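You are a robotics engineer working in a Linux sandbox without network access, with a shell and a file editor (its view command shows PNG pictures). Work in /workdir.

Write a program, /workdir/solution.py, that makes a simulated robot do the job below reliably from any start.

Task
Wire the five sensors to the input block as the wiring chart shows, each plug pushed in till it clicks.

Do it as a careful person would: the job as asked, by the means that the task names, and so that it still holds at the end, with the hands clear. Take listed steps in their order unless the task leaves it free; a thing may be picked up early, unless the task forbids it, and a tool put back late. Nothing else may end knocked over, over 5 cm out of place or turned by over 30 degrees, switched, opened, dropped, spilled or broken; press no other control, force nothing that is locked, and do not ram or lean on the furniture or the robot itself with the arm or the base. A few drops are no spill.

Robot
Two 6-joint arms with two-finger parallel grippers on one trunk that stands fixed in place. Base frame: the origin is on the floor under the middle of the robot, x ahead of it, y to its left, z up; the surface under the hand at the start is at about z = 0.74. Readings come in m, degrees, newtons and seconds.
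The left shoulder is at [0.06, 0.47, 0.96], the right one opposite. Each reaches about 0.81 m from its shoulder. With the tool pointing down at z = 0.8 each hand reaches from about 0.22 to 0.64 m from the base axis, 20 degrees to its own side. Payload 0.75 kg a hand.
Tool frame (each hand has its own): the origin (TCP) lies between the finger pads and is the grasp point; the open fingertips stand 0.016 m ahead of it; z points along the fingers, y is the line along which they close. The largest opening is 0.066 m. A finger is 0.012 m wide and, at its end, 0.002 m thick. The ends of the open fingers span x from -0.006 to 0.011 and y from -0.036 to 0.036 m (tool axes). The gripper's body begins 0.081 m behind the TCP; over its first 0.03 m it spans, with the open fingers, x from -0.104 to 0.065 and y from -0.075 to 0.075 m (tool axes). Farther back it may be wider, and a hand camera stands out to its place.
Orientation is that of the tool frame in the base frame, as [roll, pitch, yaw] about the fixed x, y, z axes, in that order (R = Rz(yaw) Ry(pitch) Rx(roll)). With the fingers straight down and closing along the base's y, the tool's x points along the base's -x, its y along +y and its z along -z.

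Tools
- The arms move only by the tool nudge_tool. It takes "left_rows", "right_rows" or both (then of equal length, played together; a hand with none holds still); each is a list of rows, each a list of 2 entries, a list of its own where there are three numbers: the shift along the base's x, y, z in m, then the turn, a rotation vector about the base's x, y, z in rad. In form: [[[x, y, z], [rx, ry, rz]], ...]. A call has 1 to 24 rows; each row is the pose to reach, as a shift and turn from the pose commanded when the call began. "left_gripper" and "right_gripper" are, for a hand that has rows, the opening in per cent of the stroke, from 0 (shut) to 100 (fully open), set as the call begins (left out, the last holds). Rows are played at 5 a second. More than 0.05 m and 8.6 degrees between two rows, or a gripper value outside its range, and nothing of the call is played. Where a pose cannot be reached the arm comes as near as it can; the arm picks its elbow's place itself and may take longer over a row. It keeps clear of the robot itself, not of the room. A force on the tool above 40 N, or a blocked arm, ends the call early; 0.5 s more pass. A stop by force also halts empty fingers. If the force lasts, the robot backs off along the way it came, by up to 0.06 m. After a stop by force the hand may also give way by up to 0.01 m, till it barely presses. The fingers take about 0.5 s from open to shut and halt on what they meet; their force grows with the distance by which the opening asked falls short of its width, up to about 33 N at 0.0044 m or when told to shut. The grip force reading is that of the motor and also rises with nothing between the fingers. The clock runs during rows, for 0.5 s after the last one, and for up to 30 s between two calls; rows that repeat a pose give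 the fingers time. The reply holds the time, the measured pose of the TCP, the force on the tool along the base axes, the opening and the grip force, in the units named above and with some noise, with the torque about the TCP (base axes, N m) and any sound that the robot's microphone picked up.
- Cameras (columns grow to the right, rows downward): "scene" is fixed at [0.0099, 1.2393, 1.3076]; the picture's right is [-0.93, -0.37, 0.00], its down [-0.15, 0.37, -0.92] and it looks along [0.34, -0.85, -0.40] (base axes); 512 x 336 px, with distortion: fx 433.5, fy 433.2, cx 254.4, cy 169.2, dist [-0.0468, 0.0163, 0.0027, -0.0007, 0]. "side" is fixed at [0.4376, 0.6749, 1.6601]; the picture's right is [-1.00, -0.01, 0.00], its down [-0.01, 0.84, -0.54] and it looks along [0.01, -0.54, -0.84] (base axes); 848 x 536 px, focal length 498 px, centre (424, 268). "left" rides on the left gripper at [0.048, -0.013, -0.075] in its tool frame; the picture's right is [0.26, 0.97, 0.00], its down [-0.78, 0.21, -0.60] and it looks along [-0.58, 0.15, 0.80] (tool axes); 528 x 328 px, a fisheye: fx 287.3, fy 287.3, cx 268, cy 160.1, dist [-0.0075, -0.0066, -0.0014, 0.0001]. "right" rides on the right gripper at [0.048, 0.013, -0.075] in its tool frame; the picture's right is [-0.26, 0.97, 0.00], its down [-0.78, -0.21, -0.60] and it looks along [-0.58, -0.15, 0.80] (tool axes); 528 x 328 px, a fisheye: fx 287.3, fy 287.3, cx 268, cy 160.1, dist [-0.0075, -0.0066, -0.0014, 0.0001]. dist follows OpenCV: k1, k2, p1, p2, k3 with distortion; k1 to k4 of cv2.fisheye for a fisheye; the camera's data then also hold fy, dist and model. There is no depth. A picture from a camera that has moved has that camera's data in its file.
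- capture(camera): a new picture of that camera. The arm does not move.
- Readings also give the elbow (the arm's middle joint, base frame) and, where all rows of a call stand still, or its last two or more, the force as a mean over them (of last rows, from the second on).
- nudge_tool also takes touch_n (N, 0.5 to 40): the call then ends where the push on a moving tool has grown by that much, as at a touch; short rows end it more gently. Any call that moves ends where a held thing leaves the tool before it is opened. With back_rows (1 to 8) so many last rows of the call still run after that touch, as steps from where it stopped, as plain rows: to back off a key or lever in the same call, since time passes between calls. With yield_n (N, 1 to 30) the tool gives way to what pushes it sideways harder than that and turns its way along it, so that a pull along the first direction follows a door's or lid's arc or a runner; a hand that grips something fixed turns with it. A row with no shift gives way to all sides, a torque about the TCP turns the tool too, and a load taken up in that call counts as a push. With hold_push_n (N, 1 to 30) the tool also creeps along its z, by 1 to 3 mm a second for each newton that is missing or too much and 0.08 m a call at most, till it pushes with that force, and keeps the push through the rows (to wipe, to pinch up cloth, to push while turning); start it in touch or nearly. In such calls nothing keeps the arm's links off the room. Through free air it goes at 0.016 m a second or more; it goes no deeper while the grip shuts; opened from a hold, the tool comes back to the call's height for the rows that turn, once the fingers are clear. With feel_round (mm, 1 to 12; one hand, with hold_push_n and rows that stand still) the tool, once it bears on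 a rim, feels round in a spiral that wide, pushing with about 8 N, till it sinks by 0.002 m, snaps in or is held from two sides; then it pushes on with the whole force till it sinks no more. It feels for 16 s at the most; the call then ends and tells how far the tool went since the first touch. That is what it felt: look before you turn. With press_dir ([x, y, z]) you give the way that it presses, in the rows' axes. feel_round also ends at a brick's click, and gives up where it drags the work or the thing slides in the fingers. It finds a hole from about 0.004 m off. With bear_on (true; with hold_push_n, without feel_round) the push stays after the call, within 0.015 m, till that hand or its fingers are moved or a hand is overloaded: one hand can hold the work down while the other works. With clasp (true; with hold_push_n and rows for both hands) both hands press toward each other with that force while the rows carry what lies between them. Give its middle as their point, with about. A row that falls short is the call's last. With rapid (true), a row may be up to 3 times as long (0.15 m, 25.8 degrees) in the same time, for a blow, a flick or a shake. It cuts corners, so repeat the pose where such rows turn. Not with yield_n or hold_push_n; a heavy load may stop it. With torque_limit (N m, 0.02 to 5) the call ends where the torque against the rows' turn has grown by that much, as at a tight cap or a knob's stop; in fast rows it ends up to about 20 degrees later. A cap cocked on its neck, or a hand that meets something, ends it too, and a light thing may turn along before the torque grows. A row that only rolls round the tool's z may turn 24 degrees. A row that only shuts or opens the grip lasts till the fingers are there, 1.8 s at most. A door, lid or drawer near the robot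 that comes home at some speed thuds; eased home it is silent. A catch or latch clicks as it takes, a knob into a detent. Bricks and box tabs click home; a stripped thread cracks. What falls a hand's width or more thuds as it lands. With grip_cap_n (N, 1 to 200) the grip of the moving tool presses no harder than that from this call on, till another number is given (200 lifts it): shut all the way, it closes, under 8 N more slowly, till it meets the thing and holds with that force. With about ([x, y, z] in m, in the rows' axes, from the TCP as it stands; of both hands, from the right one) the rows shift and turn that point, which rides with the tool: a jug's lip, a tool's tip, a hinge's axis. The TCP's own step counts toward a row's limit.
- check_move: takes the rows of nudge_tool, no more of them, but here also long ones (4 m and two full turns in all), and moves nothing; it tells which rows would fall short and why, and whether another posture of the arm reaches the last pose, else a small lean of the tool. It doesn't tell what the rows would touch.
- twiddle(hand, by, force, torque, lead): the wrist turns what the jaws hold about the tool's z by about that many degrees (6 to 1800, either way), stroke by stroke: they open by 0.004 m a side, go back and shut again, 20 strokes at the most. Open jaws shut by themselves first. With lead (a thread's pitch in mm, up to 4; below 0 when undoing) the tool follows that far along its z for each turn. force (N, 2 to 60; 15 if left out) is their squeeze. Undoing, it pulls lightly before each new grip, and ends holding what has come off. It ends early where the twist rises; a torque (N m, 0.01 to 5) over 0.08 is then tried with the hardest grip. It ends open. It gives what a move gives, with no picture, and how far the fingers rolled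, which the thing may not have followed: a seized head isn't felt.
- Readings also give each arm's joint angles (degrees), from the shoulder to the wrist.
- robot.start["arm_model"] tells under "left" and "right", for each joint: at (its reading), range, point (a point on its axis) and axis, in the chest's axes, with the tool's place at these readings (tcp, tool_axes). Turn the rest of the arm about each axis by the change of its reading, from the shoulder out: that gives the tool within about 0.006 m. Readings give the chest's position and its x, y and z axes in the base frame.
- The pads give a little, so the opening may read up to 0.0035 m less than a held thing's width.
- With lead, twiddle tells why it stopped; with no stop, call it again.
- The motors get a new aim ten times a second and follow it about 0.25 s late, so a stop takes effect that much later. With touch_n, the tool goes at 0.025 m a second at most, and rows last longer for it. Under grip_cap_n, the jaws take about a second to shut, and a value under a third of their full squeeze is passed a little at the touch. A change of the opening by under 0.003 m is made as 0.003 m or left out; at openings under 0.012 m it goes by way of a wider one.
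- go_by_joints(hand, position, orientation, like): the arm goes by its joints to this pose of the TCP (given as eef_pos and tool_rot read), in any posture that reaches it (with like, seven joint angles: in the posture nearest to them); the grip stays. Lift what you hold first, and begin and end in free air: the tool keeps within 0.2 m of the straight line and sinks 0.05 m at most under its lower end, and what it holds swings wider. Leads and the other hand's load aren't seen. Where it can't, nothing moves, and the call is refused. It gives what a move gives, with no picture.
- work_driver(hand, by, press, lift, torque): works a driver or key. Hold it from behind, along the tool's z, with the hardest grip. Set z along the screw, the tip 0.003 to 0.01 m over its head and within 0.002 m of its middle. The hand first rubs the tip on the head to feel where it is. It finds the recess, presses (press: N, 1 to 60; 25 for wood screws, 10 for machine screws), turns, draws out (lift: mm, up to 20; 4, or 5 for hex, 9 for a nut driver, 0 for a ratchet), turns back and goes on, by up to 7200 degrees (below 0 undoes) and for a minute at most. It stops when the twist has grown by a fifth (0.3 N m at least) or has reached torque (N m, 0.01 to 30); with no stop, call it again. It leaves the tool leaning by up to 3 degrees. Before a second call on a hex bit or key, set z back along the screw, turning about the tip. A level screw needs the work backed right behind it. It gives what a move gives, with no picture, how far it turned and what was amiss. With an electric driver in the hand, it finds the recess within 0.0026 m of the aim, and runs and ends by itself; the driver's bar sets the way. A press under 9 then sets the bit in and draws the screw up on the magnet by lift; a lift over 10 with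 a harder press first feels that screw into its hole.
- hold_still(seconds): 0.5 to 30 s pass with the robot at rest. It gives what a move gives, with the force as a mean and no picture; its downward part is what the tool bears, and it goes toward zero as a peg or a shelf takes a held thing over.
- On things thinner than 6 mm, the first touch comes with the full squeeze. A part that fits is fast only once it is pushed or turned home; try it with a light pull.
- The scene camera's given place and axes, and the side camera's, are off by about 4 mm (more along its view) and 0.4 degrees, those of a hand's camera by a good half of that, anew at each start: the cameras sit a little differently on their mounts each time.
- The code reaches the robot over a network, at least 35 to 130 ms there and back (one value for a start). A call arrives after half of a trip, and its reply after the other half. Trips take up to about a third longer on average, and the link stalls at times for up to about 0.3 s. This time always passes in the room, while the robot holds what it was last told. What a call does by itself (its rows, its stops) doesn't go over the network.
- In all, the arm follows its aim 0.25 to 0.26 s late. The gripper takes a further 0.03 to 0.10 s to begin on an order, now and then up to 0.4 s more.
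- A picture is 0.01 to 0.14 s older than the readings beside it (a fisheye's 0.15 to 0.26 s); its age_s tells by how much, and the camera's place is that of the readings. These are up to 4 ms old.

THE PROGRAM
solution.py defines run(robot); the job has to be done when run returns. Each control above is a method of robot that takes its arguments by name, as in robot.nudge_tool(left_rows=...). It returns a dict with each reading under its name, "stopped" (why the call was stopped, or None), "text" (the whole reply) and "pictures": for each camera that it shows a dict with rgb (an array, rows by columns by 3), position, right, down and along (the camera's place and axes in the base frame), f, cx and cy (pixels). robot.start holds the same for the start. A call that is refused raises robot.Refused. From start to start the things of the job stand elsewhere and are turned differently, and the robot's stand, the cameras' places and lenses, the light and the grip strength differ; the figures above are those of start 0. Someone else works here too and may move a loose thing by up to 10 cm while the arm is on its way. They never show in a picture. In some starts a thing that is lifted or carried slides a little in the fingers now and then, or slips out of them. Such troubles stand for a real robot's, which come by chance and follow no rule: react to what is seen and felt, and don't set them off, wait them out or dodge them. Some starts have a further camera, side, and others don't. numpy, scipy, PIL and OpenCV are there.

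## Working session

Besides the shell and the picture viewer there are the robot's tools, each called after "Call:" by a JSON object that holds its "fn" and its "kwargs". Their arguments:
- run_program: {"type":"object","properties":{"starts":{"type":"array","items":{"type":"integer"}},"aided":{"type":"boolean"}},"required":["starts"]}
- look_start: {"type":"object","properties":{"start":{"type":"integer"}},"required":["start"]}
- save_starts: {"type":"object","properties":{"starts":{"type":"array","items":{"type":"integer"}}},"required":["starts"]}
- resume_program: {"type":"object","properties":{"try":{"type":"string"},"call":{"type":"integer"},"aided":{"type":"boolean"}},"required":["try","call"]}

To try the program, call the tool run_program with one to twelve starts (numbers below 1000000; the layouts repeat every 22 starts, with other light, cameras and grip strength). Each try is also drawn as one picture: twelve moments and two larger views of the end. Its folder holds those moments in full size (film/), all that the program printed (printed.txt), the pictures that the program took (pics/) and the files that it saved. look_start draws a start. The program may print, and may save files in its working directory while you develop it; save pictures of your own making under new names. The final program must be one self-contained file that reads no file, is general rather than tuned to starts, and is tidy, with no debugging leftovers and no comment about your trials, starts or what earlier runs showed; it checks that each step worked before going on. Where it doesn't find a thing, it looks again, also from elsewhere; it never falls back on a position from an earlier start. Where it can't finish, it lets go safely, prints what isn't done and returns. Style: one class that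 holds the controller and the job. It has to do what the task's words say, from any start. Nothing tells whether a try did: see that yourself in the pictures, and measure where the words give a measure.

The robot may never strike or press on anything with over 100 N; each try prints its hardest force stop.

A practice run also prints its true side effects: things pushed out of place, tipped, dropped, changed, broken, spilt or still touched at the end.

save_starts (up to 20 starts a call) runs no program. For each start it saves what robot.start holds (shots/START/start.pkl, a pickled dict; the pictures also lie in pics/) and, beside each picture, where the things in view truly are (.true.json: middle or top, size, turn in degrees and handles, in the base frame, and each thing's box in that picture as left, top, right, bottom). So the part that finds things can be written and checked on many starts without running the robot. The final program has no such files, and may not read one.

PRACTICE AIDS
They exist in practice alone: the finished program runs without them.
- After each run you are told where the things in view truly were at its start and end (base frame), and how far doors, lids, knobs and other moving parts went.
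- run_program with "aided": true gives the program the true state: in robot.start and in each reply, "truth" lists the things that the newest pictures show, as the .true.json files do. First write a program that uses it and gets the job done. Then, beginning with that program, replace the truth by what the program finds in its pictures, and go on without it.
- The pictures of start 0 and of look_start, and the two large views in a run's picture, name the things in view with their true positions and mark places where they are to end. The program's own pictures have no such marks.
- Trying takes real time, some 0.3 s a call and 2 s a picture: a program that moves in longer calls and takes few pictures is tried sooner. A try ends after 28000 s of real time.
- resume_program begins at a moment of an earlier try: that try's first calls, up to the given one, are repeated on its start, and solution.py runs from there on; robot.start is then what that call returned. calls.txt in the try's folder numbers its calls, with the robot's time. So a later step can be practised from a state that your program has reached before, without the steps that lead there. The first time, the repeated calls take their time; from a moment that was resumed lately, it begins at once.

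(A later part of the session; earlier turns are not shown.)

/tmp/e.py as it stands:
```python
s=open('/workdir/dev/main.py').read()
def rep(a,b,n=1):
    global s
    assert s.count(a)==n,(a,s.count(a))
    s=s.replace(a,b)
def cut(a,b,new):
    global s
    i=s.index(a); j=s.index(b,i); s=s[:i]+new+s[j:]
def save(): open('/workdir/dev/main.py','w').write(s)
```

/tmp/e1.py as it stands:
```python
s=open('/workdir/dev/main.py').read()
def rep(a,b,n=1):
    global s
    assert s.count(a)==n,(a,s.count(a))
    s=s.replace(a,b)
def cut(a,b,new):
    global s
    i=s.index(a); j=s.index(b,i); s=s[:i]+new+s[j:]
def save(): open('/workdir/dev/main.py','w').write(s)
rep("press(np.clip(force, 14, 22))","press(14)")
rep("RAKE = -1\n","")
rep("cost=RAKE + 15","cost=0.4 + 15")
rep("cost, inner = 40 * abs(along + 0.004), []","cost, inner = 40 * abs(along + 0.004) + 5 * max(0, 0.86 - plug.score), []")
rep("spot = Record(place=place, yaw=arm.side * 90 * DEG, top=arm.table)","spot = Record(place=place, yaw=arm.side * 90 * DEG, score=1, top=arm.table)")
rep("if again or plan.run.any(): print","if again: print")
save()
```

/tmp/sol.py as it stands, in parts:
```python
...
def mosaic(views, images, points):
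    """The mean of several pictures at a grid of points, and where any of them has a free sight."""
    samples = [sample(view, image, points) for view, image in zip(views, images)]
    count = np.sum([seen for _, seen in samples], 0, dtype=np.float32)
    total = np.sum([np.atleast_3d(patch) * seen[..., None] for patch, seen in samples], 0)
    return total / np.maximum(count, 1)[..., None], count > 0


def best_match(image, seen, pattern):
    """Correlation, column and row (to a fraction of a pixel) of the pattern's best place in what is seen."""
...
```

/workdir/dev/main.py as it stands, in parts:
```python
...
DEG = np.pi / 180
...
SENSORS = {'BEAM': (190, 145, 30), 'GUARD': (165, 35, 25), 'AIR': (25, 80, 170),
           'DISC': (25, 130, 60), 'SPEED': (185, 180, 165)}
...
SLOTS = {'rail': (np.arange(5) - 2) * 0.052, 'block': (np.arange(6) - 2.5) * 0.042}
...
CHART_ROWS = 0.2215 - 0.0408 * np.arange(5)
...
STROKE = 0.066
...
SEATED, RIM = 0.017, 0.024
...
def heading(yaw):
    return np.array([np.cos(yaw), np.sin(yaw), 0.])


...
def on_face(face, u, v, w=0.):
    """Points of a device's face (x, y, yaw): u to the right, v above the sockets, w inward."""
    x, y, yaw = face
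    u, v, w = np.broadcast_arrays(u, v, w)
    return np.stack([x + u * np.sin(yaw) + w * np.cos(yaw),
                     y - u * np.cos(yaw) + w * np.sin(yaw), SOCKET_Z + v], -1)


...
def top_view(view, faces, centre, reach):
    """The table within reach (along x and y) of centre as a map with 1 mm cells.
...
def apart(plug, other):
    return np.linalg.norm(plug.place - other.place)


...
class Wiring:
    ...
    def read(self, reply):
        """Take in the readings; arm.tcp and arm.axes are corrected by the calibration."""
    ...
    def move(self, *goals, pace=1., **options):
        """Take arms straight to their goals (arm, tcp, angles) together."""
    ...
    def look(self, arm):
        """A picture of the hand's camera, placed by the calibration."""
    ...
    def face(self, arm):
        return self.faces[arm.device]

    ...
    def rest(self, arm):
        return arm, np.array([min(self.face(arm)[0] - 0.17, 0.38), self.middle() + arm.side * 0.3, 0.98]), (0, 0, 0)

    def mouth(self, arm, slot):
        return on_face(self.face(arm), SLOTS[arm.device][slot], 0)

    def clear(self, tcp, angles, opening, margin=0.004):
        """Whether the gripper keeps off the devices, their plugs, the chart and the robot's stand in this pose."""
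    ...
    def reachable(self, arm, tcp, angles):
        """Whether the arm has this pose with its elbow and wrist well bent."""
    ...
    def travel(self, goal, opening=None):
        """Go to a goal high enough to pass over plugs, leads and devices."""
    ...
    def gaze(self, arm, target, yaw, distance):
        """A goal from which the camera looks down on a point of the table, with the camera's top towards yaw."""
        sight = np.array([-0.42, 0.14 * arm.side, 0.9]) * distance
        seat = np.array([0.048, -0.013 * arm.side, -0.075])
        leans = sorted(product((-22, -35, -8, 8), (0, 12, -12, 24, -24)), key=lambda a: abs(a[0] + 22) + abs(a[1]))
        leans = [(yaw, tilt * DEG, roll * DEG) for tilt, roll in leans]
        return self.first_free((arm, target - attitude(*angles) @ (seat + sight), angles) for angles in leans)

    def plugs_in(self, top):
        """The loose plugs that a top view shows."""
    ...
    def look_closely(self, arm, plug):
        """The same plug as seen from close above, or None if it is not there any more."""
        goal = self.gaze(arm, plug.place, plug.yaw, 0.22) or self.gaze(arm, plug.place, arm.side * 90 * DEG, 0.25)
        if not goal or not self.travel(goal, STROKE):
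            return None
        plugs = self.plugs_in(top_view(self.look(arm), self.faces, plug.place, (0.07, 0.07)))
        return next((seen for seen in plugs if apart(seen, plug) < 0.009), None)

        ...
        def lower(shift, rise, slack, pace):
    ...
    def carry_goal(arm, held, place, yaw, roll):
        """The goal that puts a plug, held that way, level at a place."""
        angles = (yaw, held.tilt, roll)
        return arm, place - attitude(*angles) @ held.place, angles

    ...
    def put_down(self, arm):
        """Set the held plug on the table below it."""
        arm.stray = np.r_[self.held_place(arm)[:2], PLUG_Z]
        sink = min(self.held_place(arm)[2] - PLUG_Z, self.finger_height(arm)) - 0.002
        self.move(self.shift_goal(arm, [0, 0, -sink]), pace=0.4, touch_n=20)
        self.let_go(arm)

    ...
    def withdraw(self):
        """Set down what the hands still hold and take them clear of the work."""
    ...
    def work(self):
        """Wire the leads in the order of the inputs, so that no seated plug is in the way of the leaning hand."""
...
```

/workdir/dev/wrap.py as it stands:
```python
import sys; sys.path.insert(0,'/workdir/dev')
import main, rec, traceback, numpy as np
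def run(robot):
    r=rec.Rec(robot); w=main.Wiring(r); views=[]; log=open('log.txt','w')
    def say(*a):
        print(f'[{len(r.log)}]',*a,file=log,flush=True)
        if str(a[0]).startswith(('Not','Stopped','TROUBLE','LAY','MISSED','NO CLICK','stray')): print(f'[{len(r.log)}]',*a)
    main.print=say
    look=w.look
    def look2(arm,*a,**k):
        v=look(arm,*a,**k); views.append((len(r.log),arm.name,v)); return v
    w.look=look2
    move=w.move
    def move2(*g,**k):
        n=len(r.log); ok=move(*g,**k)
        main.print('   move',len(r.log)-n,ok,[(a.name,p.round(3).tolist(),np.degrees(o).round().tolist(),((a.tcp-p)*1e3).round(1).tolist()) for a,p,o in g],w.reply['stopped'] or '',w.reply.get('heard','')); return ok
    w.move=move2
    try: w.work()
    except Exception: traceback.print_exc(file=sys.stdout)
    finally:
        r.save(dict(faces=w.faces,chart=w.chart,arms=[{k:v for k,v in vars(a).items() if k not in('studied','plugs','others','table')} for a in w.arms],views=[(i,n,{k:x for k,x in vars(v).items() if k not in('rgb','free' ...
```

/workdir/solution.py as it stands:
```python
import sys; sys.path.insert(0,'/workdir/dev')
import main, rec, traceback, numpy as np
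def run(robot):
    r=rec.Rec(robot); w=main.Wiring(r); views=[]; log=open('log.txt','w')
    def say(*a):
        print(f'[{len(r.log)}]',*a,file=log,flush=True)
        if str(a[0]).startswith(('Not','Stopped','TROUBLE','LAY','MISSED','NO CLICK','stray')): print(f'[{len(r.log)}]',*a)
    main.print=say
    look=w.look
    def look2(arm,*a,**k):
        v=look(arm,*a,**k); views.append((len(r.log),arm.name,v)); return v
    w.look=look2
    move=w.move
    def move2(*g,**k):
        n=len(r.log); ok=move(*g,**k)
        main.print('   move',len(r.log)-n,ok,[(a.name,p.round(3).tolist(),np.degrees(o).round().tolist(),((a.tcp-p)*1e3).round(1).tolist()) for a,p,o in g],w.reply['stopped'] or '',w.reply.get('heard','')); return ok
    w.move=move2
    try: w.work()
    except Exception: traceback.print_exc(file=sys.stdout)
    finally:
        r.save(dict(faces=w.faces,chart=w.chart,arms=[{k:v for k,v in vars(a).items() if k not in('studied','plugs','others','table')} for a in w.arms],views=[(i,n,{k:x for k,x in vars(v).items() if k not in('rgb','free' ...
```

```bash
cd /workdir && cat /tmp/e.py - > /tmp/e1.py <<'EOF'
rep('''    """The best place to lower the shut fingers ahead of a plug's pin, whence they rake leads off it as they run back."""''',
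    '''    """The best place to lower the shut fingers ahead of a plug's pin, to rake leads off it as they run back."""''')
rep('''            taken = [on_face(self.face(arm), SLOTS[arm.device][slot], 0, w) for slot in arm.filled for w in (-0.013, -0.03)]
''','''            taken = [on_face(self.face(arm), u, 0, w) for u in SLOTS[arm.device][arm.filled] for w in (-0.013, -0.03)]
''')
rep('''                    return Record(hindrance=hindrance, price=price, tcp=tcp, up=up, run=run, angles=angles, opening=width)
''','''                    return Record(hindrance=hindrance, price=price, tcp=tcp, up=up, run=run, angles=angles,
                                  opening=width)
''')
rep('''        if not all(lower(plan.run, *stage) for stage in ((0.033, 0.006, 0.7), (0.015, 0.0035, 0.3), (0.005, 0.0035, 0.25))):
''','''        stages = ((0.033, 0.006, 0.7), (0.015, 0.0035, 0.3), (0.005, 0.0035, 0.25))
        if not all(lower(plan.run, *stage) for stage in stages):
''')
rep('''        goals = [self.carry_goal(arm, arm.held, place, arm.side * 90 * DEG, roll * DEG) for roll in (0, 12, -12, 24, -24)]
''','''        goals = [self.carry_goal(arm, arm.held, place, arm.side * 90 * DEG, roll * DEG) for roll in ROLLS]
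''')
rep('''        ahead = heading(self.face(arm)[2])
        for roll in -arm.side * np.arange(0, most + 1 if held.tilt > 5 * DEG else 0, 3) * DEG:
            _, tcp, angles = self.carry_goal(arm, held, self.mouth(arm, arm.slot) - SEATED * ahead, self.face(arm)[2], roll)
            if self.clear(tcp, angles, 0.024, 0.002) and self.reachable(arm, tcp + 0.005 * ahead, angles):
''','''        yaw = self.face(arm)[2]
        seat = self.mouth(arm, arm.slot) - SEATED * heading(yaw)
        for roll in -arm.side * np.arange(0, most + 1 if held.tilt > 5 * DEG else 0, 3) * DEG:
            _, tcp, angles = self.carry_goal(arm, held, seat, yaw, roll)
            if self.clear(tcp, angles, 0.024, 0.002) and self.reachable(arm, tcp + 0.005 * heading(yaw), angles):
''')
rep('''TILTS = np.array([10, 17, 24, 30, 36, 0, -10, -28]) * DEG
''','''TILTS = np.array([10, 17, 24, 30, 36, 0, -10, -28]) * DEG
ROLLS = (0, 12, -12, 24, -24)
''')
rep('''    def gaze(self, arm, target, yaw, distance):''','''    def gaze(self, arm, target, yaw, distance, lean=0):''')
rep('''        leans = sorted(product((-22, -35, -8, 8), (0, 12, -12, 24, -24)), key=lambda a: abs(a[0] + 22) + abs(a[1]))
''','''        leans = sorted(product((-22, -35, -8, 8), ROLLS), key=lambda a: abs(a[0] + 22) + abs(a[1] - lean))
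''')
cut('''    def look_closely(self''','''    def find_partner''','''    def look_closely(self, arm, plug):
        """The same plug as seen from close above, or None if it is not there any more.

        Where the first look shows it poorly, a second one is taken from the robot's side.
        """
        finds = []
        for sight in ((plug.yaw, 0.22), (arm.side * 90 * DEG, 0.25, -arm.side * 12)):
            goal = self.gaze(arm, plug.place, *sight)
            if goal and self.travel(goal, STROKE):
                top = top_view(self.look(arm), self.faces, plug.place, (0.07, 0.07))
                finds += [seen for seen in self.plugs_in(top) if apart(seen, plug) < 0.009]
                print('  close', arm.name, round(plug.score, 2), [(seen.place[:2].round(4), round(seen.yaw / DEG), round(seen.score, 2)) for seen in finds])  # dev
            if any(seen.score > min(plug.score - 0.04, 0.8) for seen in finds):
                break
        return max(finds, key=lambda seen: seen.score, default=None)

''')
rep('''            for again in range(3):
                self.move((arm, plan.tcp + shift''','''            for _ in range(3):
                self.move((arm, plan.tcp + shift''')
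rep("if again: print('  deeper', again,","if _: print('  deeper', _,")
rep('''        except (RuntimeError, LookupError, self.robot.Refused) as error:
            print(f'Stopped: {error}.')
''','''        except Exception as error:
            import traceback; traceback.print_exc()  # dev
            print(f'Stopped: {error}.')
''')
cut('''    def withdraw(self):''','''    def work(self)''','''    def withdraw(self):
        """Set down what the hands still hold and take them clear of the work."""
        for arm in self.arms:
            with suppress(RuntimeError, self.robot.Refused):
                if arm.held:
                    self.put_down(arm)
        for arm in self.arms:
            with suppress(RuntimeError, self.robot.Refused):
                if len(self.faces) == 2:
                    self.travel(self.rest(arm), STROKE)

''')
save()
EOF
python3 /tmp/e1.py
cat > build.sh <<'EOF'
#!/bin/bash
grep -v '# dev$' /workdir/dev/main.py > /workdir/solution.py
python3 -m py_compile /workdir/solution.py && awk 'length>120 {print "long", FNR}' /workdir/solution.py; wc -l /workdir/solution.py; grep -n 'print(' /workdir/solution.py
EOF
chmod +x build.sh; ./build.sh
python3 - <<'EOF'
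import ast,re
src=open('/workdir/solution.py').read()
t=ast.parse(src)
names=[n.name for n in ast.walk(t) if isinstance(n,ast.FunctionDef)]
for n in t.body:
    if isinstance(n,ast.Assign):
        names+= [x.id for x in ast.walk(n.targets[0]) if isinstance(x,ast.Name)]
    if isinstance(n,(ast.Import,ast.ImportFrom)):
        names+=[a.asname or a.name for a in n.names]
print([n for n in names if len(re.findall(r'\b'+n+r'\b',src))<2])
# unused locals
for f in ast.walk(t):
    if isinstance(f,ast.FunctionDef):
        st={x.id for x in ast.walk(f) if isinstance(x,ast.Name) and isinstance(x.ctx,ast.Store)}|{a.arg for a in f.args.args}
        ld={x.id for x in ast.walk(f) if isinstance(x,ast.Name) and isinstance(x.ctx,ast.Load)}
        if st-ld-{'_','self'}: print(f.name, st-ld-{'_','self'})
import numpy as np
print(np.arange(5.)[[]])
EOF
```

```text
1278 /workdir/solution.py
1270:            print(f'Stopped: {error}.')
1274:                print(f'Not wired: {name}.')
['__init__']
paint_chart {'colour'}
find_chart {'i'}
travel {'angles'}
[]
```

```bash
cd /workdir && cat /tmp/e.py - > /tmp/e1.py <<'EOF'
rep("    for row, colour in zip(CHART_ROWS, SENSORS.values()):\n","    for row in CHART_ROWS:\n")
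rep("            score, j, i = best_match(*mosaic(","            score, j, _ = best_match(*mosaic(")
rep("        arm, tcp, angles = goal\n        options","        arm, tcp, _ = goal\n        options")
save()
EOF
python3 /tmp/e1.py; ./build.sh
```

```text
1278 /workdir/solution.py
1270:            print(f'Stopped: {error}.')
1274:                print(f'Not wired: {name}.')
```

Call:
{"fn": "run_program", "kwargs": {"starts": [133,200,201,202,203,204,205,206,207,208]}}

```text
start 133: the program ran to its end; ended at 768 s after 534 calls; force stops 0; side effects: none; picture: runs/022_start133/film.png
truly, at the start (base frame, m): sensor lead middle [0.251, 0.132, 0.743]; sensor plug middle [0.236, 0.467, 0.747], turned 2.0 degrees; sensor plug middle [0.266, -0.202, 0.747], turned -176.0 degrees; sensor lead middle [0.252, 0.195, 0.744]; sensor plug middle [0.281, 0.519, 0.746], turned -171.0 degrees; sensor plug middle [0.302, -0.108, 0.751], turned 32.0 degrees; sensor lead middle [0.294, 0.119, 0.745]; sensor plug middle [0.28, 0.444, 0.747], turned 8.0 degrees; sensor plug middle [0.323, -0.206, 0.746], turned 179.0 degrees; sensor lead middle [0.444, 0.195, 0.743]; sensor plug middle [0.439, 0.529, 0.747], turned 1.0 degrees; sensor plug middle [0.448, -0.14, 0.747], turned -179.0 degrees; sensor lead middle [0.334, 0.046, 0.743]; sensor plug middle [0.398, 0.372, 0.747], turned 169.0 degrees; sensor plug middle [0.272, -0.28, 0.747], turned -8.0 degrees; wiring chart middle [0.658, 0.099, 0.873], turned -88.0 degrees
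truly, at the end (base frame, m): sensor lead middle [0.293, 0.083, 0.759]; sensor plug middle [0.45, 0.241, 0.789], turned -86.0 degrees; sensor plug middle [0.449, -0.084, 0.79], turned -89.0 degrees; sensor lead middle [0.348, 0.133, 0.76]; sensor plug middle [0.45, 0.397, 0.79], turned -89.0 degrees; sensor plug middle [0.45, -0.126, 0.79], turned -92.0 degrees; sensor lead middle [0.345, 0.046, 0.758]; sensor plug middle [0.45, 0.293, 0.79], turned 88.0 degrees; sensor plug middle [0.45, -0.21, 0.789], turned 94.0 degrees; sensor lead middle [0.386, 0.186, 0.755]; sensor plug middle [0.449, 0.345, 0.79], turned 89.0 degrees; sensor plug middle [0.45, 0.0, 0.79], turned 105.0 degrees; sensor lead middle [0.339, 0.198, 0.757]; sensor plug middle [0.449, 0.448, 0.789], turned 90.0 degrees; sensor plug middle [0.45, -0.042, 0.789], turned 93.0 degrees

start 200: the program ran to its end; ended at 623 s after 403 calls; force stops 0; side effects: none; picture: runs/022_start200/film.png
truly, at the start (base frame, m): sensor lead middle [0.313, 0.132, 0.743]; sensor plug middle [0.297, 0.466, 0.747], turned 1.0 degrees; sensor plug middle [0.352, -0.198, 0.747], turned -162.0 degrees; sensor lead middle [0.345, 0.188, 0.743]; sensor plug middle [0.334, 0.522, 0.747], turned -177.0 degrees; sensor plug middle [0.357, -0.147, 0.747], turned -178.0 degrees; sensor lead middle [0.287, -0.01, 0.743]; sensor plug middle [0.278, 0.324, 0.746], turned -3.0 degrees; sensor plug middle [0.294, -0.344, 0.746], turned -179.0 degrees; sensor lead middle [0.391, 0.132, 0.743]; sensor plug middle [0.377, 0.467, 0.747], turned 2.0 degrees; sensor plug middle [0.404, -0.202, 0.747], turned -177.0 degrees; sensor lead middle [0.377, -0.001, 0.743]; sensor plug middle [0.357, 0.333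, 0.747], turned -176.0 degrees; sensor plug middle [0.397, -0.335, 0.747], turned -176.0 degrees; wiring chart middle [0.728, 0.125, 0.873], turned -78.0 degrees
truly, at the end (base frame, m): sensor lead middle [0.385, 0.042, 0.765]; sensor plug middle [0.5, 0.293, 0.79], turned -85.0 degrees; sensor plug middle [0.5, -0.21, 0.789], turned -168.0 degrees; sensor lead middle [0.35, 0.092, 0.757]; sensor plug middle [0.5, 0.241, 0.79], turned 76.0 degrees; sensor plug middle [0.5, -0.084, 0.79], turned -166.0 degrees; sensor lead middle [0.356, 0.141, 0.757]; sensor plug middle [0.499, 0.345, 0.789], turned -85.0 degrees; sensor plug middle [0.499, 0.0, 0.789], turned -93.0 degrees; sensor lead middle [0.396, 0.136, 0.759]; sensor plug middle [0.5, 0.397, 0.79], turned -62.0 degrees; sensor plug middle [0.499, -0.126, 0.79], turned 101.0 degrees; sensor lead middle [0.391, 0.206, 0.756]; sensor plug middle [0.499, 0.449, 0.789], turned 23.0 degrees; sensor plug middle [0.499, -0.041, 0.789], turned -96.0 degrees

start 201: the program ran to its end; ended at 627 s after 421 calls; force stops 0; side effects: none; picture: runs/022_start201/film.png
truly, at the start (base frame, m): sensor lead middle [0.348, -0.031, 0.743]; sensor plug middle [0.339, 0.303, 0.747], turned 1.0 degrees; sensor plug middle [0.357, -0.366, 0.747], turned -177.0 degrees; sensor lead middle [0.386, 0.053, 0.743]; sensor plug middle [0.394, 0.387, 0.746], turned -178.0 degrees; sensor plug middle [0.386, -0.28, 0.746], turned 5.0 degrees; sensor lead middle [0.374, -0.032, 0.743]; sensor plug middle [0.374, 0.3, 0.747], turned -177.0 degrees; sensor plug middle [0.412, -0.361, 0.747], turned -175.0 degrees; sensor lead middle [0.463, -0.071, 0.743]; sensor plug middle [0.476, 0.264,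 0.747], turned -3.0 degrees; sensor plug middle [0.449, -0.405, 0.747], turned 178.0 degrees; sensor lead middle [0.508, -0.01, 0.743]; sensor plug middle [0.532, 0.324, 0.747], turned 177.0 degrees; sensor plug middle [0.485, -0.344, 0.747], turned 176.0 degrees; wiring chart middle [0.759, -0.061, 0.873], turned -83.0 degrees
truly, at the end (base frame, m): sensor lead middle [0.435, -0.11, 0.762]; sensor plug middle [0.549, 0.143, 0.789], turned 85.0 degrees; sensor plug middle [0.55, -0.36, 0.79], turned -91.0 degrees; sensor lead middle [0.398, -0.09, 0.761]; sensor plug middle [0.549, 0.091, 0.789], turned 85.0 degrees; sensor plug middle [0.55, -0.234, 0.79], turned 91.0 degrees; sensor lead middle [0.448, -0.017, 0.765]; sensor plug middle [0.55, 0.247, 0.79], turned 89.0 degrees; sensor plug middle [0.55, -0.276, 0.79], turned 90.0 degrees; sensor lead middle [0.434, 0.05, 0.757]; sensor plug middle [0.55, 0.299, 0.79], turned -87.0 degrees; sensor plug middle [0.55, -0.192, 0.79], turned -91.0 degrees; sensor lead middle [0.409, 0.007, 0.756]; sensor plug middle [0.55, 0.195, 0.79], turned 89.0 degrees; sensor plug middle [0.549, -0.15, 0.79], turned 94.0 degrees

start 202: the program ran to its end; ended at 535 s after 370 calls; force stops 0; side effects: none; picture: runs/022_start202/film.png
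truly, at the start (base frame, m): sensor lead middle [0.298, 0.085, 0.743]; sensor plug middle [0.299, 0.42, 0.747], turned 0.0 degrees; sensor plug middle [0.297, -0.249, 0.747], turned -179.0 degrees; sensor lead middle [0.343, 0.125, 0.743]; sensor plug middle [0.334, 0.46, 0.747], turned -178.0 degrees; sensor plug middle [0.354, -0.21, 0.747], turned -178.0 degrees; sensor lead middle [0.461, -0.032, 0.743]; sensor plug middle [0.476, 0.302, 0.747], turned 180.0 degrees; sensor plug middle [0.444, -0.367, 0.747], turned 177.0 degrees; sensor lead middle [0.397, 0.101, 0.744]; sensor plug middle [0.407, 0.43, 0.746], turned 2.0 degrees; sensor plug middle [0.436, -0.226, 0.748], turned -161.0 degrees; sensor lead middle [0.417, 0.035, 0.743]; sensor plug middle [0.442, 0.368, 0.746], turned 176.0 degrees; sensor plug middle [0.396, -0.295, 0.746], turned -16.0 degrees; wiring chart middle [0.708, 0.178, 0.873], turned -81.0 degrees
truly, at the end (base frame, m): sensor lead middle [0.388, -0.008, 0.761]; sensor plug middle [0.499, 0.243, 0.791], turned -125.0 degrees; sensor plug middle [0.5, -0.26, 0.79], turned -97.0 degrees; sensor lead middle [0.399, 0.087, 0.761]; sensor plug middle [0.499, 0.347, 0.79], turned -140.0 degrees; sensor plug middle [0.5, -0.176, 0.79], turned -150.0 degrees; sensor lead middle [0.416, 0.107, 0.759]; sensor plug middle [0.5, 0.295, 0.79], turned 89.0 degrees; sensor plug middle [0.499, -0.05, 0.79], turned 111.0 degrees; sensor lead middle [0.375, 0.084, 0.757]; sensor plug middle [0.5, 0.191, 0.79], turned -90.0 degrees; sensor plug middle [0.5, -0.134, 0.79], turned -91.0 degrees; sensor lead middle [0.408, 0.126, 0.756]; sensor plug middle [0.499, 0.399, 0.79], turned 90.0 degrees; sensor plug middle [0.5, -0.092, 0.79], turned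 90.0 degrees; wiring chart middle [0.708, 0.178, 0.873], turned -81.0 degrees

start 203: the program ran to its end; ended at 558 s after 391 calls; force stops 0; side effects: none; picture: runs/022_start203/film.png
truly, at the start (base frame, m): sensor lead middle [0.314, -0.091, 0.744]; sensor plug middle [0.319, 0.239, 0.747], turned -178.0 degrees; sensor plug middle [0.352, -0.421, 0.746], turned 6.0 degrees; sensor lead middle [0.268, 0.062, 0.743]; sensor plug middle [0.254, 0.394, 0.747], turned -176.0 degrees; sensor plug middle [0.316, -0.264, 0.747], turned -165.0 degrees; sensor lead middle [0.306, -0.013, 0.743]; sensor plug middle [0.325, 0.319, 0.746], turned -1.0 degrees; sensor plug middle [0.286, -0.344, 0.746], turned -170.0 degrees; sensor lead middle [0.388, 0.07, 0.743]; sensor plug middle [0.358, 0.397, 0.747], turned -174.0 degrees; sensor plug middle [0.437, -0.254, 0.747], turned -8.0 degrees; sensor lead middle [0.42, 0.024, 0.744]; sensor plug middle [0.441, 0.357, 0.746], turned 176.0 degrees; sensor plug middle [0.401, -0.31, 0.746], turned -3.0 degrees; wiring chart middle [0.671, -0.004, 0.873], turned -78.0 degrees
truly, at the end (base frame, m): sensor lead middle [0.294, -0.016, 0.76]; sensor plug middle [0.45, 0.141, 0.79], turned 88.0 degrees; sensor plug middle [0.45, -0.184, 0.79], turned 90.0 degrees; sensor lead middle [0.346, 0.035, 0.759]; sensor plug middle [0.45, 0.297, 0.79], turned -85.0 degrees; sensor plug middle [0.449, -0.226, 0.79], turned -86.0 degrees; sensor lead middle [0.344, -0.045, 0.76]; sensor plug middle [0.45, 0.193, 0.79], turned -87.0 degrees; sensor plug middle [0.45, -0.31, 0.791], turned -87.0 degrees; sensor lead middle [0.365, 0.064, 0.761]; sensor plug middle [0.449, 0.245, 0.79], turned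 -84.0 degrees; sensor plug middle [0.45, -0.1, 0.79], turned 91.0 degrees; sensor lead middle [0.342, 0.093, 0.759]; sensor plug middle [0.45, 0.349, 0.79], turned -88.0 degrees; sensor plug middle [0.449, -0.142, 0.79], turned -93.0 degrees

start 204: the program ran to its end; ended at 611 s after 407 calls; force stops 0; side effects: none; picture: runs/022_start204/film.png
truly, at the start (base frame, m): sensor lead middle [0.31, 0.066, 0.743]; sensor plug middle [0.309, 0.401, 0.747], turned 0.0 degrees; sensor plug middle [0.311, -0.269, 0.747], turned -179.0 degrees; sensor lead middle [0.368, 0.121, 0.743]; sensor plug middle [0.371, 0.455, 0.747], turned -180.0 degrees; sensor plug middle [0.365, -0.214, 0.747], turned 180.0 degrees; sensor lead middle [0.415, 0.014, 0.743]; sensor plug middle [0.403, 0.349, 0.747], turned -174.0 degrees; sensor plug middle [0.426, -0.321, 0.747], turned -178.0 degrees; sensor lead middle [0.464, 0.156, 0.743]; sensor plug middle [0.46, 0.491, 0.746], turned 0.0 degrees; sensor plug middle [0.47, -0.178, 0.746], turned -173.0 degrees; sensor lead middle [0.467, 0.004, 0.744]; sensor plug middle [0.449, 0.337, 0.746], turned 0.0 degrees; sensor plug middle [0.498, -0.329, 0.746], turned -177.0 degrees; wiring chart middle [0.665, 0.094, 0.873], turned -92.0 degrees
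truly, at the end (base frame, m): sensor lead middle [0.386, -0.009, 0.763]; sensor plug middle [0.5, 0.243, 0.79], turned -86.0 degrees; sensor plug middle [0.5, -0.26, 0.79], turned 55.0 degrees; sensor lead middle [0.351, 0.05, 0.756]; sensor plug middle [0.499, 0.191, 0.789], turned -72.0 degrees; sensor plug middle [0.5, -0.134, 0.79], turned -111.0 degrees; sensor lead middle [0.395, 0.09, 0.76]; sensor plug middle [0.499, 0.347, 0.79], turned 108.0 degrees; sensor plug middle [0.5, -0.176, 0.79], turned 93.0 degrees; sensor lead middle [0.394, 0.147, 0.756]; sensor plug middle [0.5, 0.399, 0.79], turned -86.0 degrees; sensor plug middle [0.5, -0.092, 0.79], turned -118.0 degrees; sensor lead middle [0.432, 0.111, 0.76]; sensor plug middle [0.5, 0.295, 0.79], turned -89.0 degrees; sensor plug middle [0.5, -0.05, 0.79], turned -90.0 degrees; wiring chart middle [0.665, 0.094, 0.873], turned -92.0 degrees

start 205: the program ran to its end; ended at 674 s after 457 calls; force stops 1, the hardest at 40 N; side effects: none; picture: runs/022_start205/film.png
truly, at the start (base frame, m): sensor lead middle [0.305, 0.037, 0.743]; sensor plug middle [0.313, 0.371, 0.747], turned -1.0 degrees; sensor plug middle [0.298, -0.298, 0.747], turned 180.0 degrees; sensor lead middle [0.345, 0.169, 0.743]; sensor plug middle [0.351, 0.503, 0.747], turned 180.0 degrees; sensor plug middle [0.342, -0.166, 0.747], turned 179.0 degrees; sensor lead middle [0.487, 0.015, 0.743]; sensor plug middle [0.476, 0.346, 0.747], turned 2.0 degrees; sensor plug middle [0.478, -0.318, 0.747], turned -180.0 degrees; sensor lead middle [0.467, 0.163, 0.743]; sensor plug middle [0.465, 0.498, 0.747], turned -1.0 degrees; sensor plug middle [0.472, -0.171, 0.747], turned -178.0 degrees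; sensor lead middle [0.45, 0.096, 0.743]; sensor plug middle [0.441, 0.431, 0.747], turned -177.0 degrees; sensor plug middle [0.46, -0.239, 0.747], turned -178.0 degrees; wiring chart middle [0.748, 0.04, 0.873], turned -82.0 degrees
truly, at the end (base frame, m): sensor lead middle [0.384, 0.039, 0.77]; sensor plug middle [0.5, 0.293, 0.79], turned -89.0 degrees; sensor plug middle [0.5, -0.21, 0.791], turned -14.0 degrees; sensor lead middle [0.397, 0.144, 0.763]; sensor plug middle [0.5, 0.397, 0.79], turned 68.0 degrees; sensor plug middle [0.5, -0.126, 0.79], turned 32.0 degrees; sensor lead middle [0.359, 0.14, 0.758]; sensor plug middle [0.499, 0.345, 0.789], turned -87.0 degrees; sensor plug middle [0.5, 0.0, 0.79], turned -92.0 degrees; sensor lead middle [0.417, 0.131, 0.758]; sensor plug middle [0.499, 0.242, 0.789], turned -88.0 degrees; sensor plug middle [0.499, -0.084, 0.79], turned 132.0 degrees; sensor lead middle [0.391, 0.199, 0.758]; sensor plug middle [0.5, 0.449, 0.79], turned 88.0 degrees; sensor plug middle [0.5, -0.042, 0.79], turned -101.0 degrees

start 206: the program ran to its end; ended at 614 s after 423 calls; force stops 0; side effects: none; picture: runs/022_start206/film.png
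truly, at the start (base frame, m): sensor lead middle [0.379, -0.041, 0.744]; sensor plug middle [0.367, 0.292, 0.746], turned 1.0 degrees; sensor plug middle [0.391, -0.374, 0.746], turned 176.0 degrees; sensor lead middle [0.383, 0.029, 0.745]; sensor plug middle [0.373, 0.363, 0.746], turned 1.0 degrees; sensor plug middle [0.433, -0.3, 0.746], turned -161.0 degrees; sensor lead middle [0.445, 0.021, 0.743]; sensor plug middle [0.417, 0.354, 0.746], turned 4.0 degrees; sensor plug middle [0.457, -0.31, 0.746], turned 172.0 degrees; sensor lead middle [0.457, 0.103, 0.744]; sensor plug middle [0.436, 0.436, 0.746], turned -177.0 degrees; sensor plug middle [0.494, -0.226, 0.746], turned 12.0 degrees; sensor lead middle [0.522, 0.036, 0.743]; sensor plug middle [0.518, 0.371, 0.747], turned -178.0 degrees; sensor plug middle [0.529, -0.299, 0.747], turned -179.0 degrees
truly, at the end (base frame, m): sensor lead middle [0.44, -0.011, 0.759]; sensor plug middle [0.55, 0.243, 0.79], turned -88.0 degrees; sensor plug middle [0.55, -0.26, 0.79], turned -90.0 degrees; sensor lead middle [0.444, 0.085, 0.764]; sensor plug middle [0.549, 0.347, 0.789], turned -95.0 degrees; sensor plug middle [0.55, -0.176, 0.79], turned -90.0 degrees; sensor lead middle [0.44, 0.064, 0.765]; sensor plug middle [0.55, 0.192, 0.79], turned -90.0 degrees; sensor plug middle [0.55, -0.134, 0.79], turned -90.0 degrees; sensor lead middle [0.441, 0.153, 0.757]; sensor plug middle [0.549, 0.399, 0.789], turned 87.0 degrees; sensor plug middle [0.549, -0.092, 0.789], turned 95.0 degrees; sensor lead middle [0.491, 0.108, 0.757]; sensor plug middle [0.55, 0.295, 0.79], turned 89.0 degrees; sensor plug middle [0.55, -0.05, 0.79], turned 94.0 degrees

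start 207: the program ran to its end; ended at 576 s after 392 calls; force stops 0; side effects: none; picture: runs/022_start207/film.png
truly, at the start (base frame, m): sensor lead middle [0.244, -0.057, 0.743]; sensor plug middle [0.267, 0.272, 0.747], turned -180.0 degrees; sensor plug middle [0.242, -0.388, 0.747], turned -177.0 degrees; sensor lead middle [0.286, -0.122, 0.744]; sensor plug middle [0.219, 0.203, 0.747], turned 22.0 degrees; sensor plug middle [0.323, -0.454, 0.746], turned -172.0 degrees; sensor lead middle [0.362, -0.116, 0.743]; sensor plug middle [0.355, 0.218, 0.747], turned -176.0 degrees; sensor plug middle [0.368, -0.451, 0.747], turned -179.0 degrees; sensor lead middle [0.329, -0.017, 0.743]; sensor plug middle [0.336, 0.317, 0.747], turned -2.0 degrees; sensor plug middle [0.35, -0.349, 0.747], turned -166.0 degrees; sensor lead middle [0.439, -0.196, 0.743]; sensor plug middle [0.393, 0.136, 0.747], turned -172.0 degrees; sensor plug middle [0.488, -0.527, 0.747], turned -171.0 degrees; wiring chart middle [0.686, -0.148, 0.873], turned -74.0 degrees
truly, at the end (base frame, m): sensor lead middle [0.334, -0.105, 0.765]; sensor plug middle [0.449, 0.143, 0.79], turned -71.0 degrees; sensor plug middle [0.45, -0.36, 0.79], turned -91.0 degrees; sensor lead middle [0.297, -0.085, 0.758]; sensor plug middle [0.45, 0.091, 0.79], turned -89.0 degrees; sensor plug middle [0.45, -0.234, 0.79], turned -92.0 degrees; sensor lead middle [0.339, 0.049, 0.761]; sensor plug middle [0.45, 0.299, 0.79], turned -84.0 degrees; sensor plug middle [0.449, -0.192, 0.79], turned 80.0 degrees; sensor lead middle [0.344, -0.014, 0.759]; sensor plug middle [0.45, 0.247, 0.79], turned -89.0 degrees; sensor plug middle [0.45, -0.276, 0.79], turned -78.0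 degrees; sensor lead middle [0.327, 0.016, 0.759]; sensor plug middle [0.45, 0.195, 0.79], turned 87.0 degrees; sensor plug middle [0.449, -0.151, 0.79], turned 94.0 degrees

start 208: the program ran to its end; ended at 551 s after 383 calls; force stops 0; side effects: none; picture: runs/022_start208/film.png
truly, at the start (base frame, m): sensor lead middle [0.354, -0.116, 0.746]; sensor plug middle [0.317, 0.21, 0.746], turned 6.0 degrees; sensor plug middle [0.388, -0.439, 0.746], turned 166.0 degrees; sensor lead middle [0.354, 0.084, 0.744]; sensor plug middle [0.369, 0.418, 0.746], turned 179.0 degrees; sensor plug middle [0.347, -0.25, 0.746], turned 5.0 degrees; sensor lead middle [0.38, -0.042, 0.743]; sensor plug middle [0.392, 0.292, 0.747], turned 180.0 degrees; sensor plug middle [0.359, -0.375, 0.747], turned 178.0 degrees; sensor lead middle [0.426, 0.069, 0.743]; sensor plug middle [0.45, 0.403, 0.747], turned -4.0 degrees; sensor plug middle [0.401, -0.265, 0.747], turned 177.0 degrees; sensor lead middle [0.461, -0.104, 0.743]; sensor plug middle [0.446, 0.231, 0.747], turned -177.0 degrees; sensor plug middle [0.478, -0.438, 0.747], turned -177.0 degrees
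truly, at the end (base frame, m): sensor lead middle [0.393, -0.038, 0.761]; sensor plug middle [0.499, 0.141, 0.789], turned -86.0 degrees; sensor plug middle [0.5, -0.184, 0.79], turned -90.0 degrees; sensor lead middle [0.388, -0.057, 0.762]; sensor plug middle [0.5, 0.193, 0.79], turned 89.0 degrees; sensor plug middle [0.5, -0.31, 0.79], turned 87.0 degrees; sensor lead middle [0.387, 0.094, 0.757]; sensor plug middle [0.499, 0.349, 0.79], turned 55.0 degrees; sensor plug middle [0.5, -0.142, 0.79], turned -110.0 degrees; sensor lead middle [0.398, 0.039, 0.759]; sensor plug middle [0.5, 0.297, 0.79], turned -87.0 degrees; sensor plug middle [0.5, -0.226, 0.79], turned -77.0 degrees; sensor lead middle [0.434, 0.059, 0.759]; sensor plug middle [0.498, 0.245, 0.79], turned 89.0 degrees; sensor plug middle [0.5, -0.1, 0.79], turned 90.0 degrees
```

```bash
cd /workdir; ls runs/022_start205; head -c 1200 runs/022_start205/calls.txt; echo; for r in runs/022_*; do echo "$r printed: $(wc -c < $r/printed.txt)"; done; grep -il "stop" runs/022_*/calls.txt
```

```text
calls.txt
film
film.png
pics
printed.txt
solution.py
1 2.0 s nudge_tool
2 2.0 s capture
3 2.1 s capture
4 4.2 s nudge_tool
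5 4.3 s capture
6 4.3 s capture
7 6.1 s nudge_tool
8 6.1 s capture
9 6.2 s capture
10 8.6 s nudge_tool
11 8.7 s capture
12 8.8 s capture
13 11.1 s nudge_tool
14 11.2 s capture
15 11.3 s capture
16 14.6 s nudge_tool
17 14.7 s capture
18 14.9 s capture
19 17.2 s nudge_tool
20 17.2 s capture
21 17.4 s capture
22 19.1 s nudge_tool
23 19.2 s capture
24 19.3 s capture
25 21.4 s nudge_tool
26 21.5 s capture
27 21.6 s capture
28 24.5 s nudge_tool
29 27.5 s nudge_tool
30 27.5 s capture
31 29.3 s nudge_tool
32 29.3 s capture
33 31.1 s nudge_tool
34 31.1 s capture
35 35.8 s nudge_tool
36 40.0 s nudge_tool
37 40.0 s capture
38 44.6 s nudge_tool
39 44.7 s capture
40 47.1 s nudge_tool
41 47.1 s capture
42 49.2 s nudge_tool
43 49.3 s capture
44 52.1 s nudge_tool
45 52.2 s capture
46 54.4 s nudge_tool
47 57.1 s nudge_tool
48 58.7 s nudge_tool
49 60.1 s nudge_tool
50 61.3 s nudge_tool
51 62.5 s nudge_tool
52 62.5 s capture
53 63.9 s nudge_tool
54 65.6 s nudge_tool
55 67.9 s nudge_tool
56 69.6 s nudge_tool
57 69.7 s capture
58 72.0 s nudge_tool
59 72.0 s capture
60 74.6 s nudge_tool
61 74.6 s capture
62 77.4 s nudge_tool
63 77.5 s
runs/022_start133 printed: 0
runs/022_start200 printed: 0
runs/022_start201 printed: 0
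runs/022_start202 printed: 0
runs/022_start203 printed: 0
runs/022_start204 printed: 0
runs/022_start205 printed: 0
runs/022_start206 printed: 0
runs/022_start207 printed: 0
runs/022_start208 printed: 0
```

View /workdir/runs/022_start205/film.png

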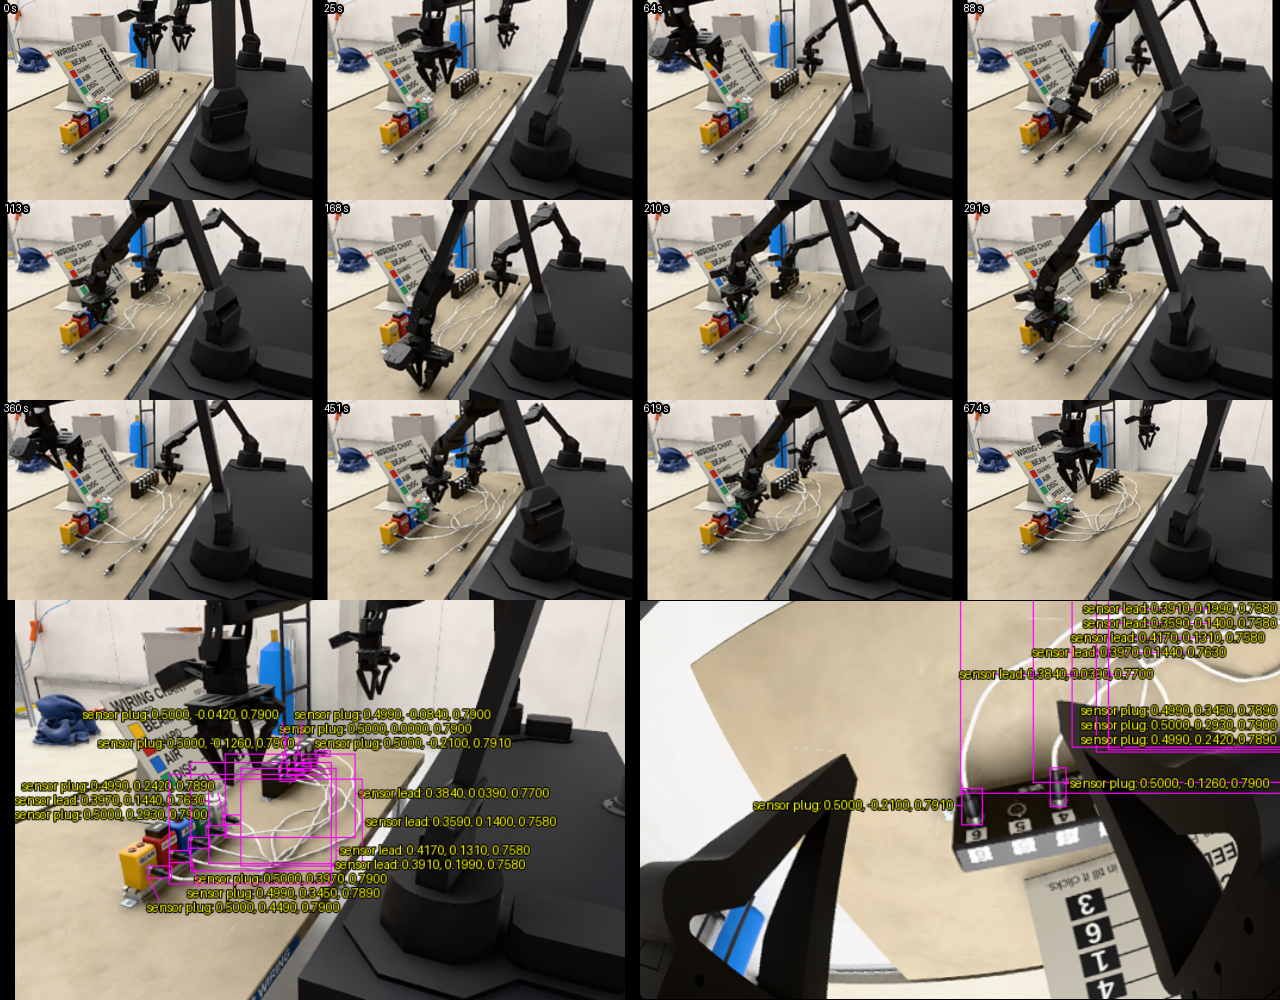

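```bash
cd /workdir && cp solution.py dev/final_v1.py && cp dev/wrap.py solution.py
```

```text
(no output)
```

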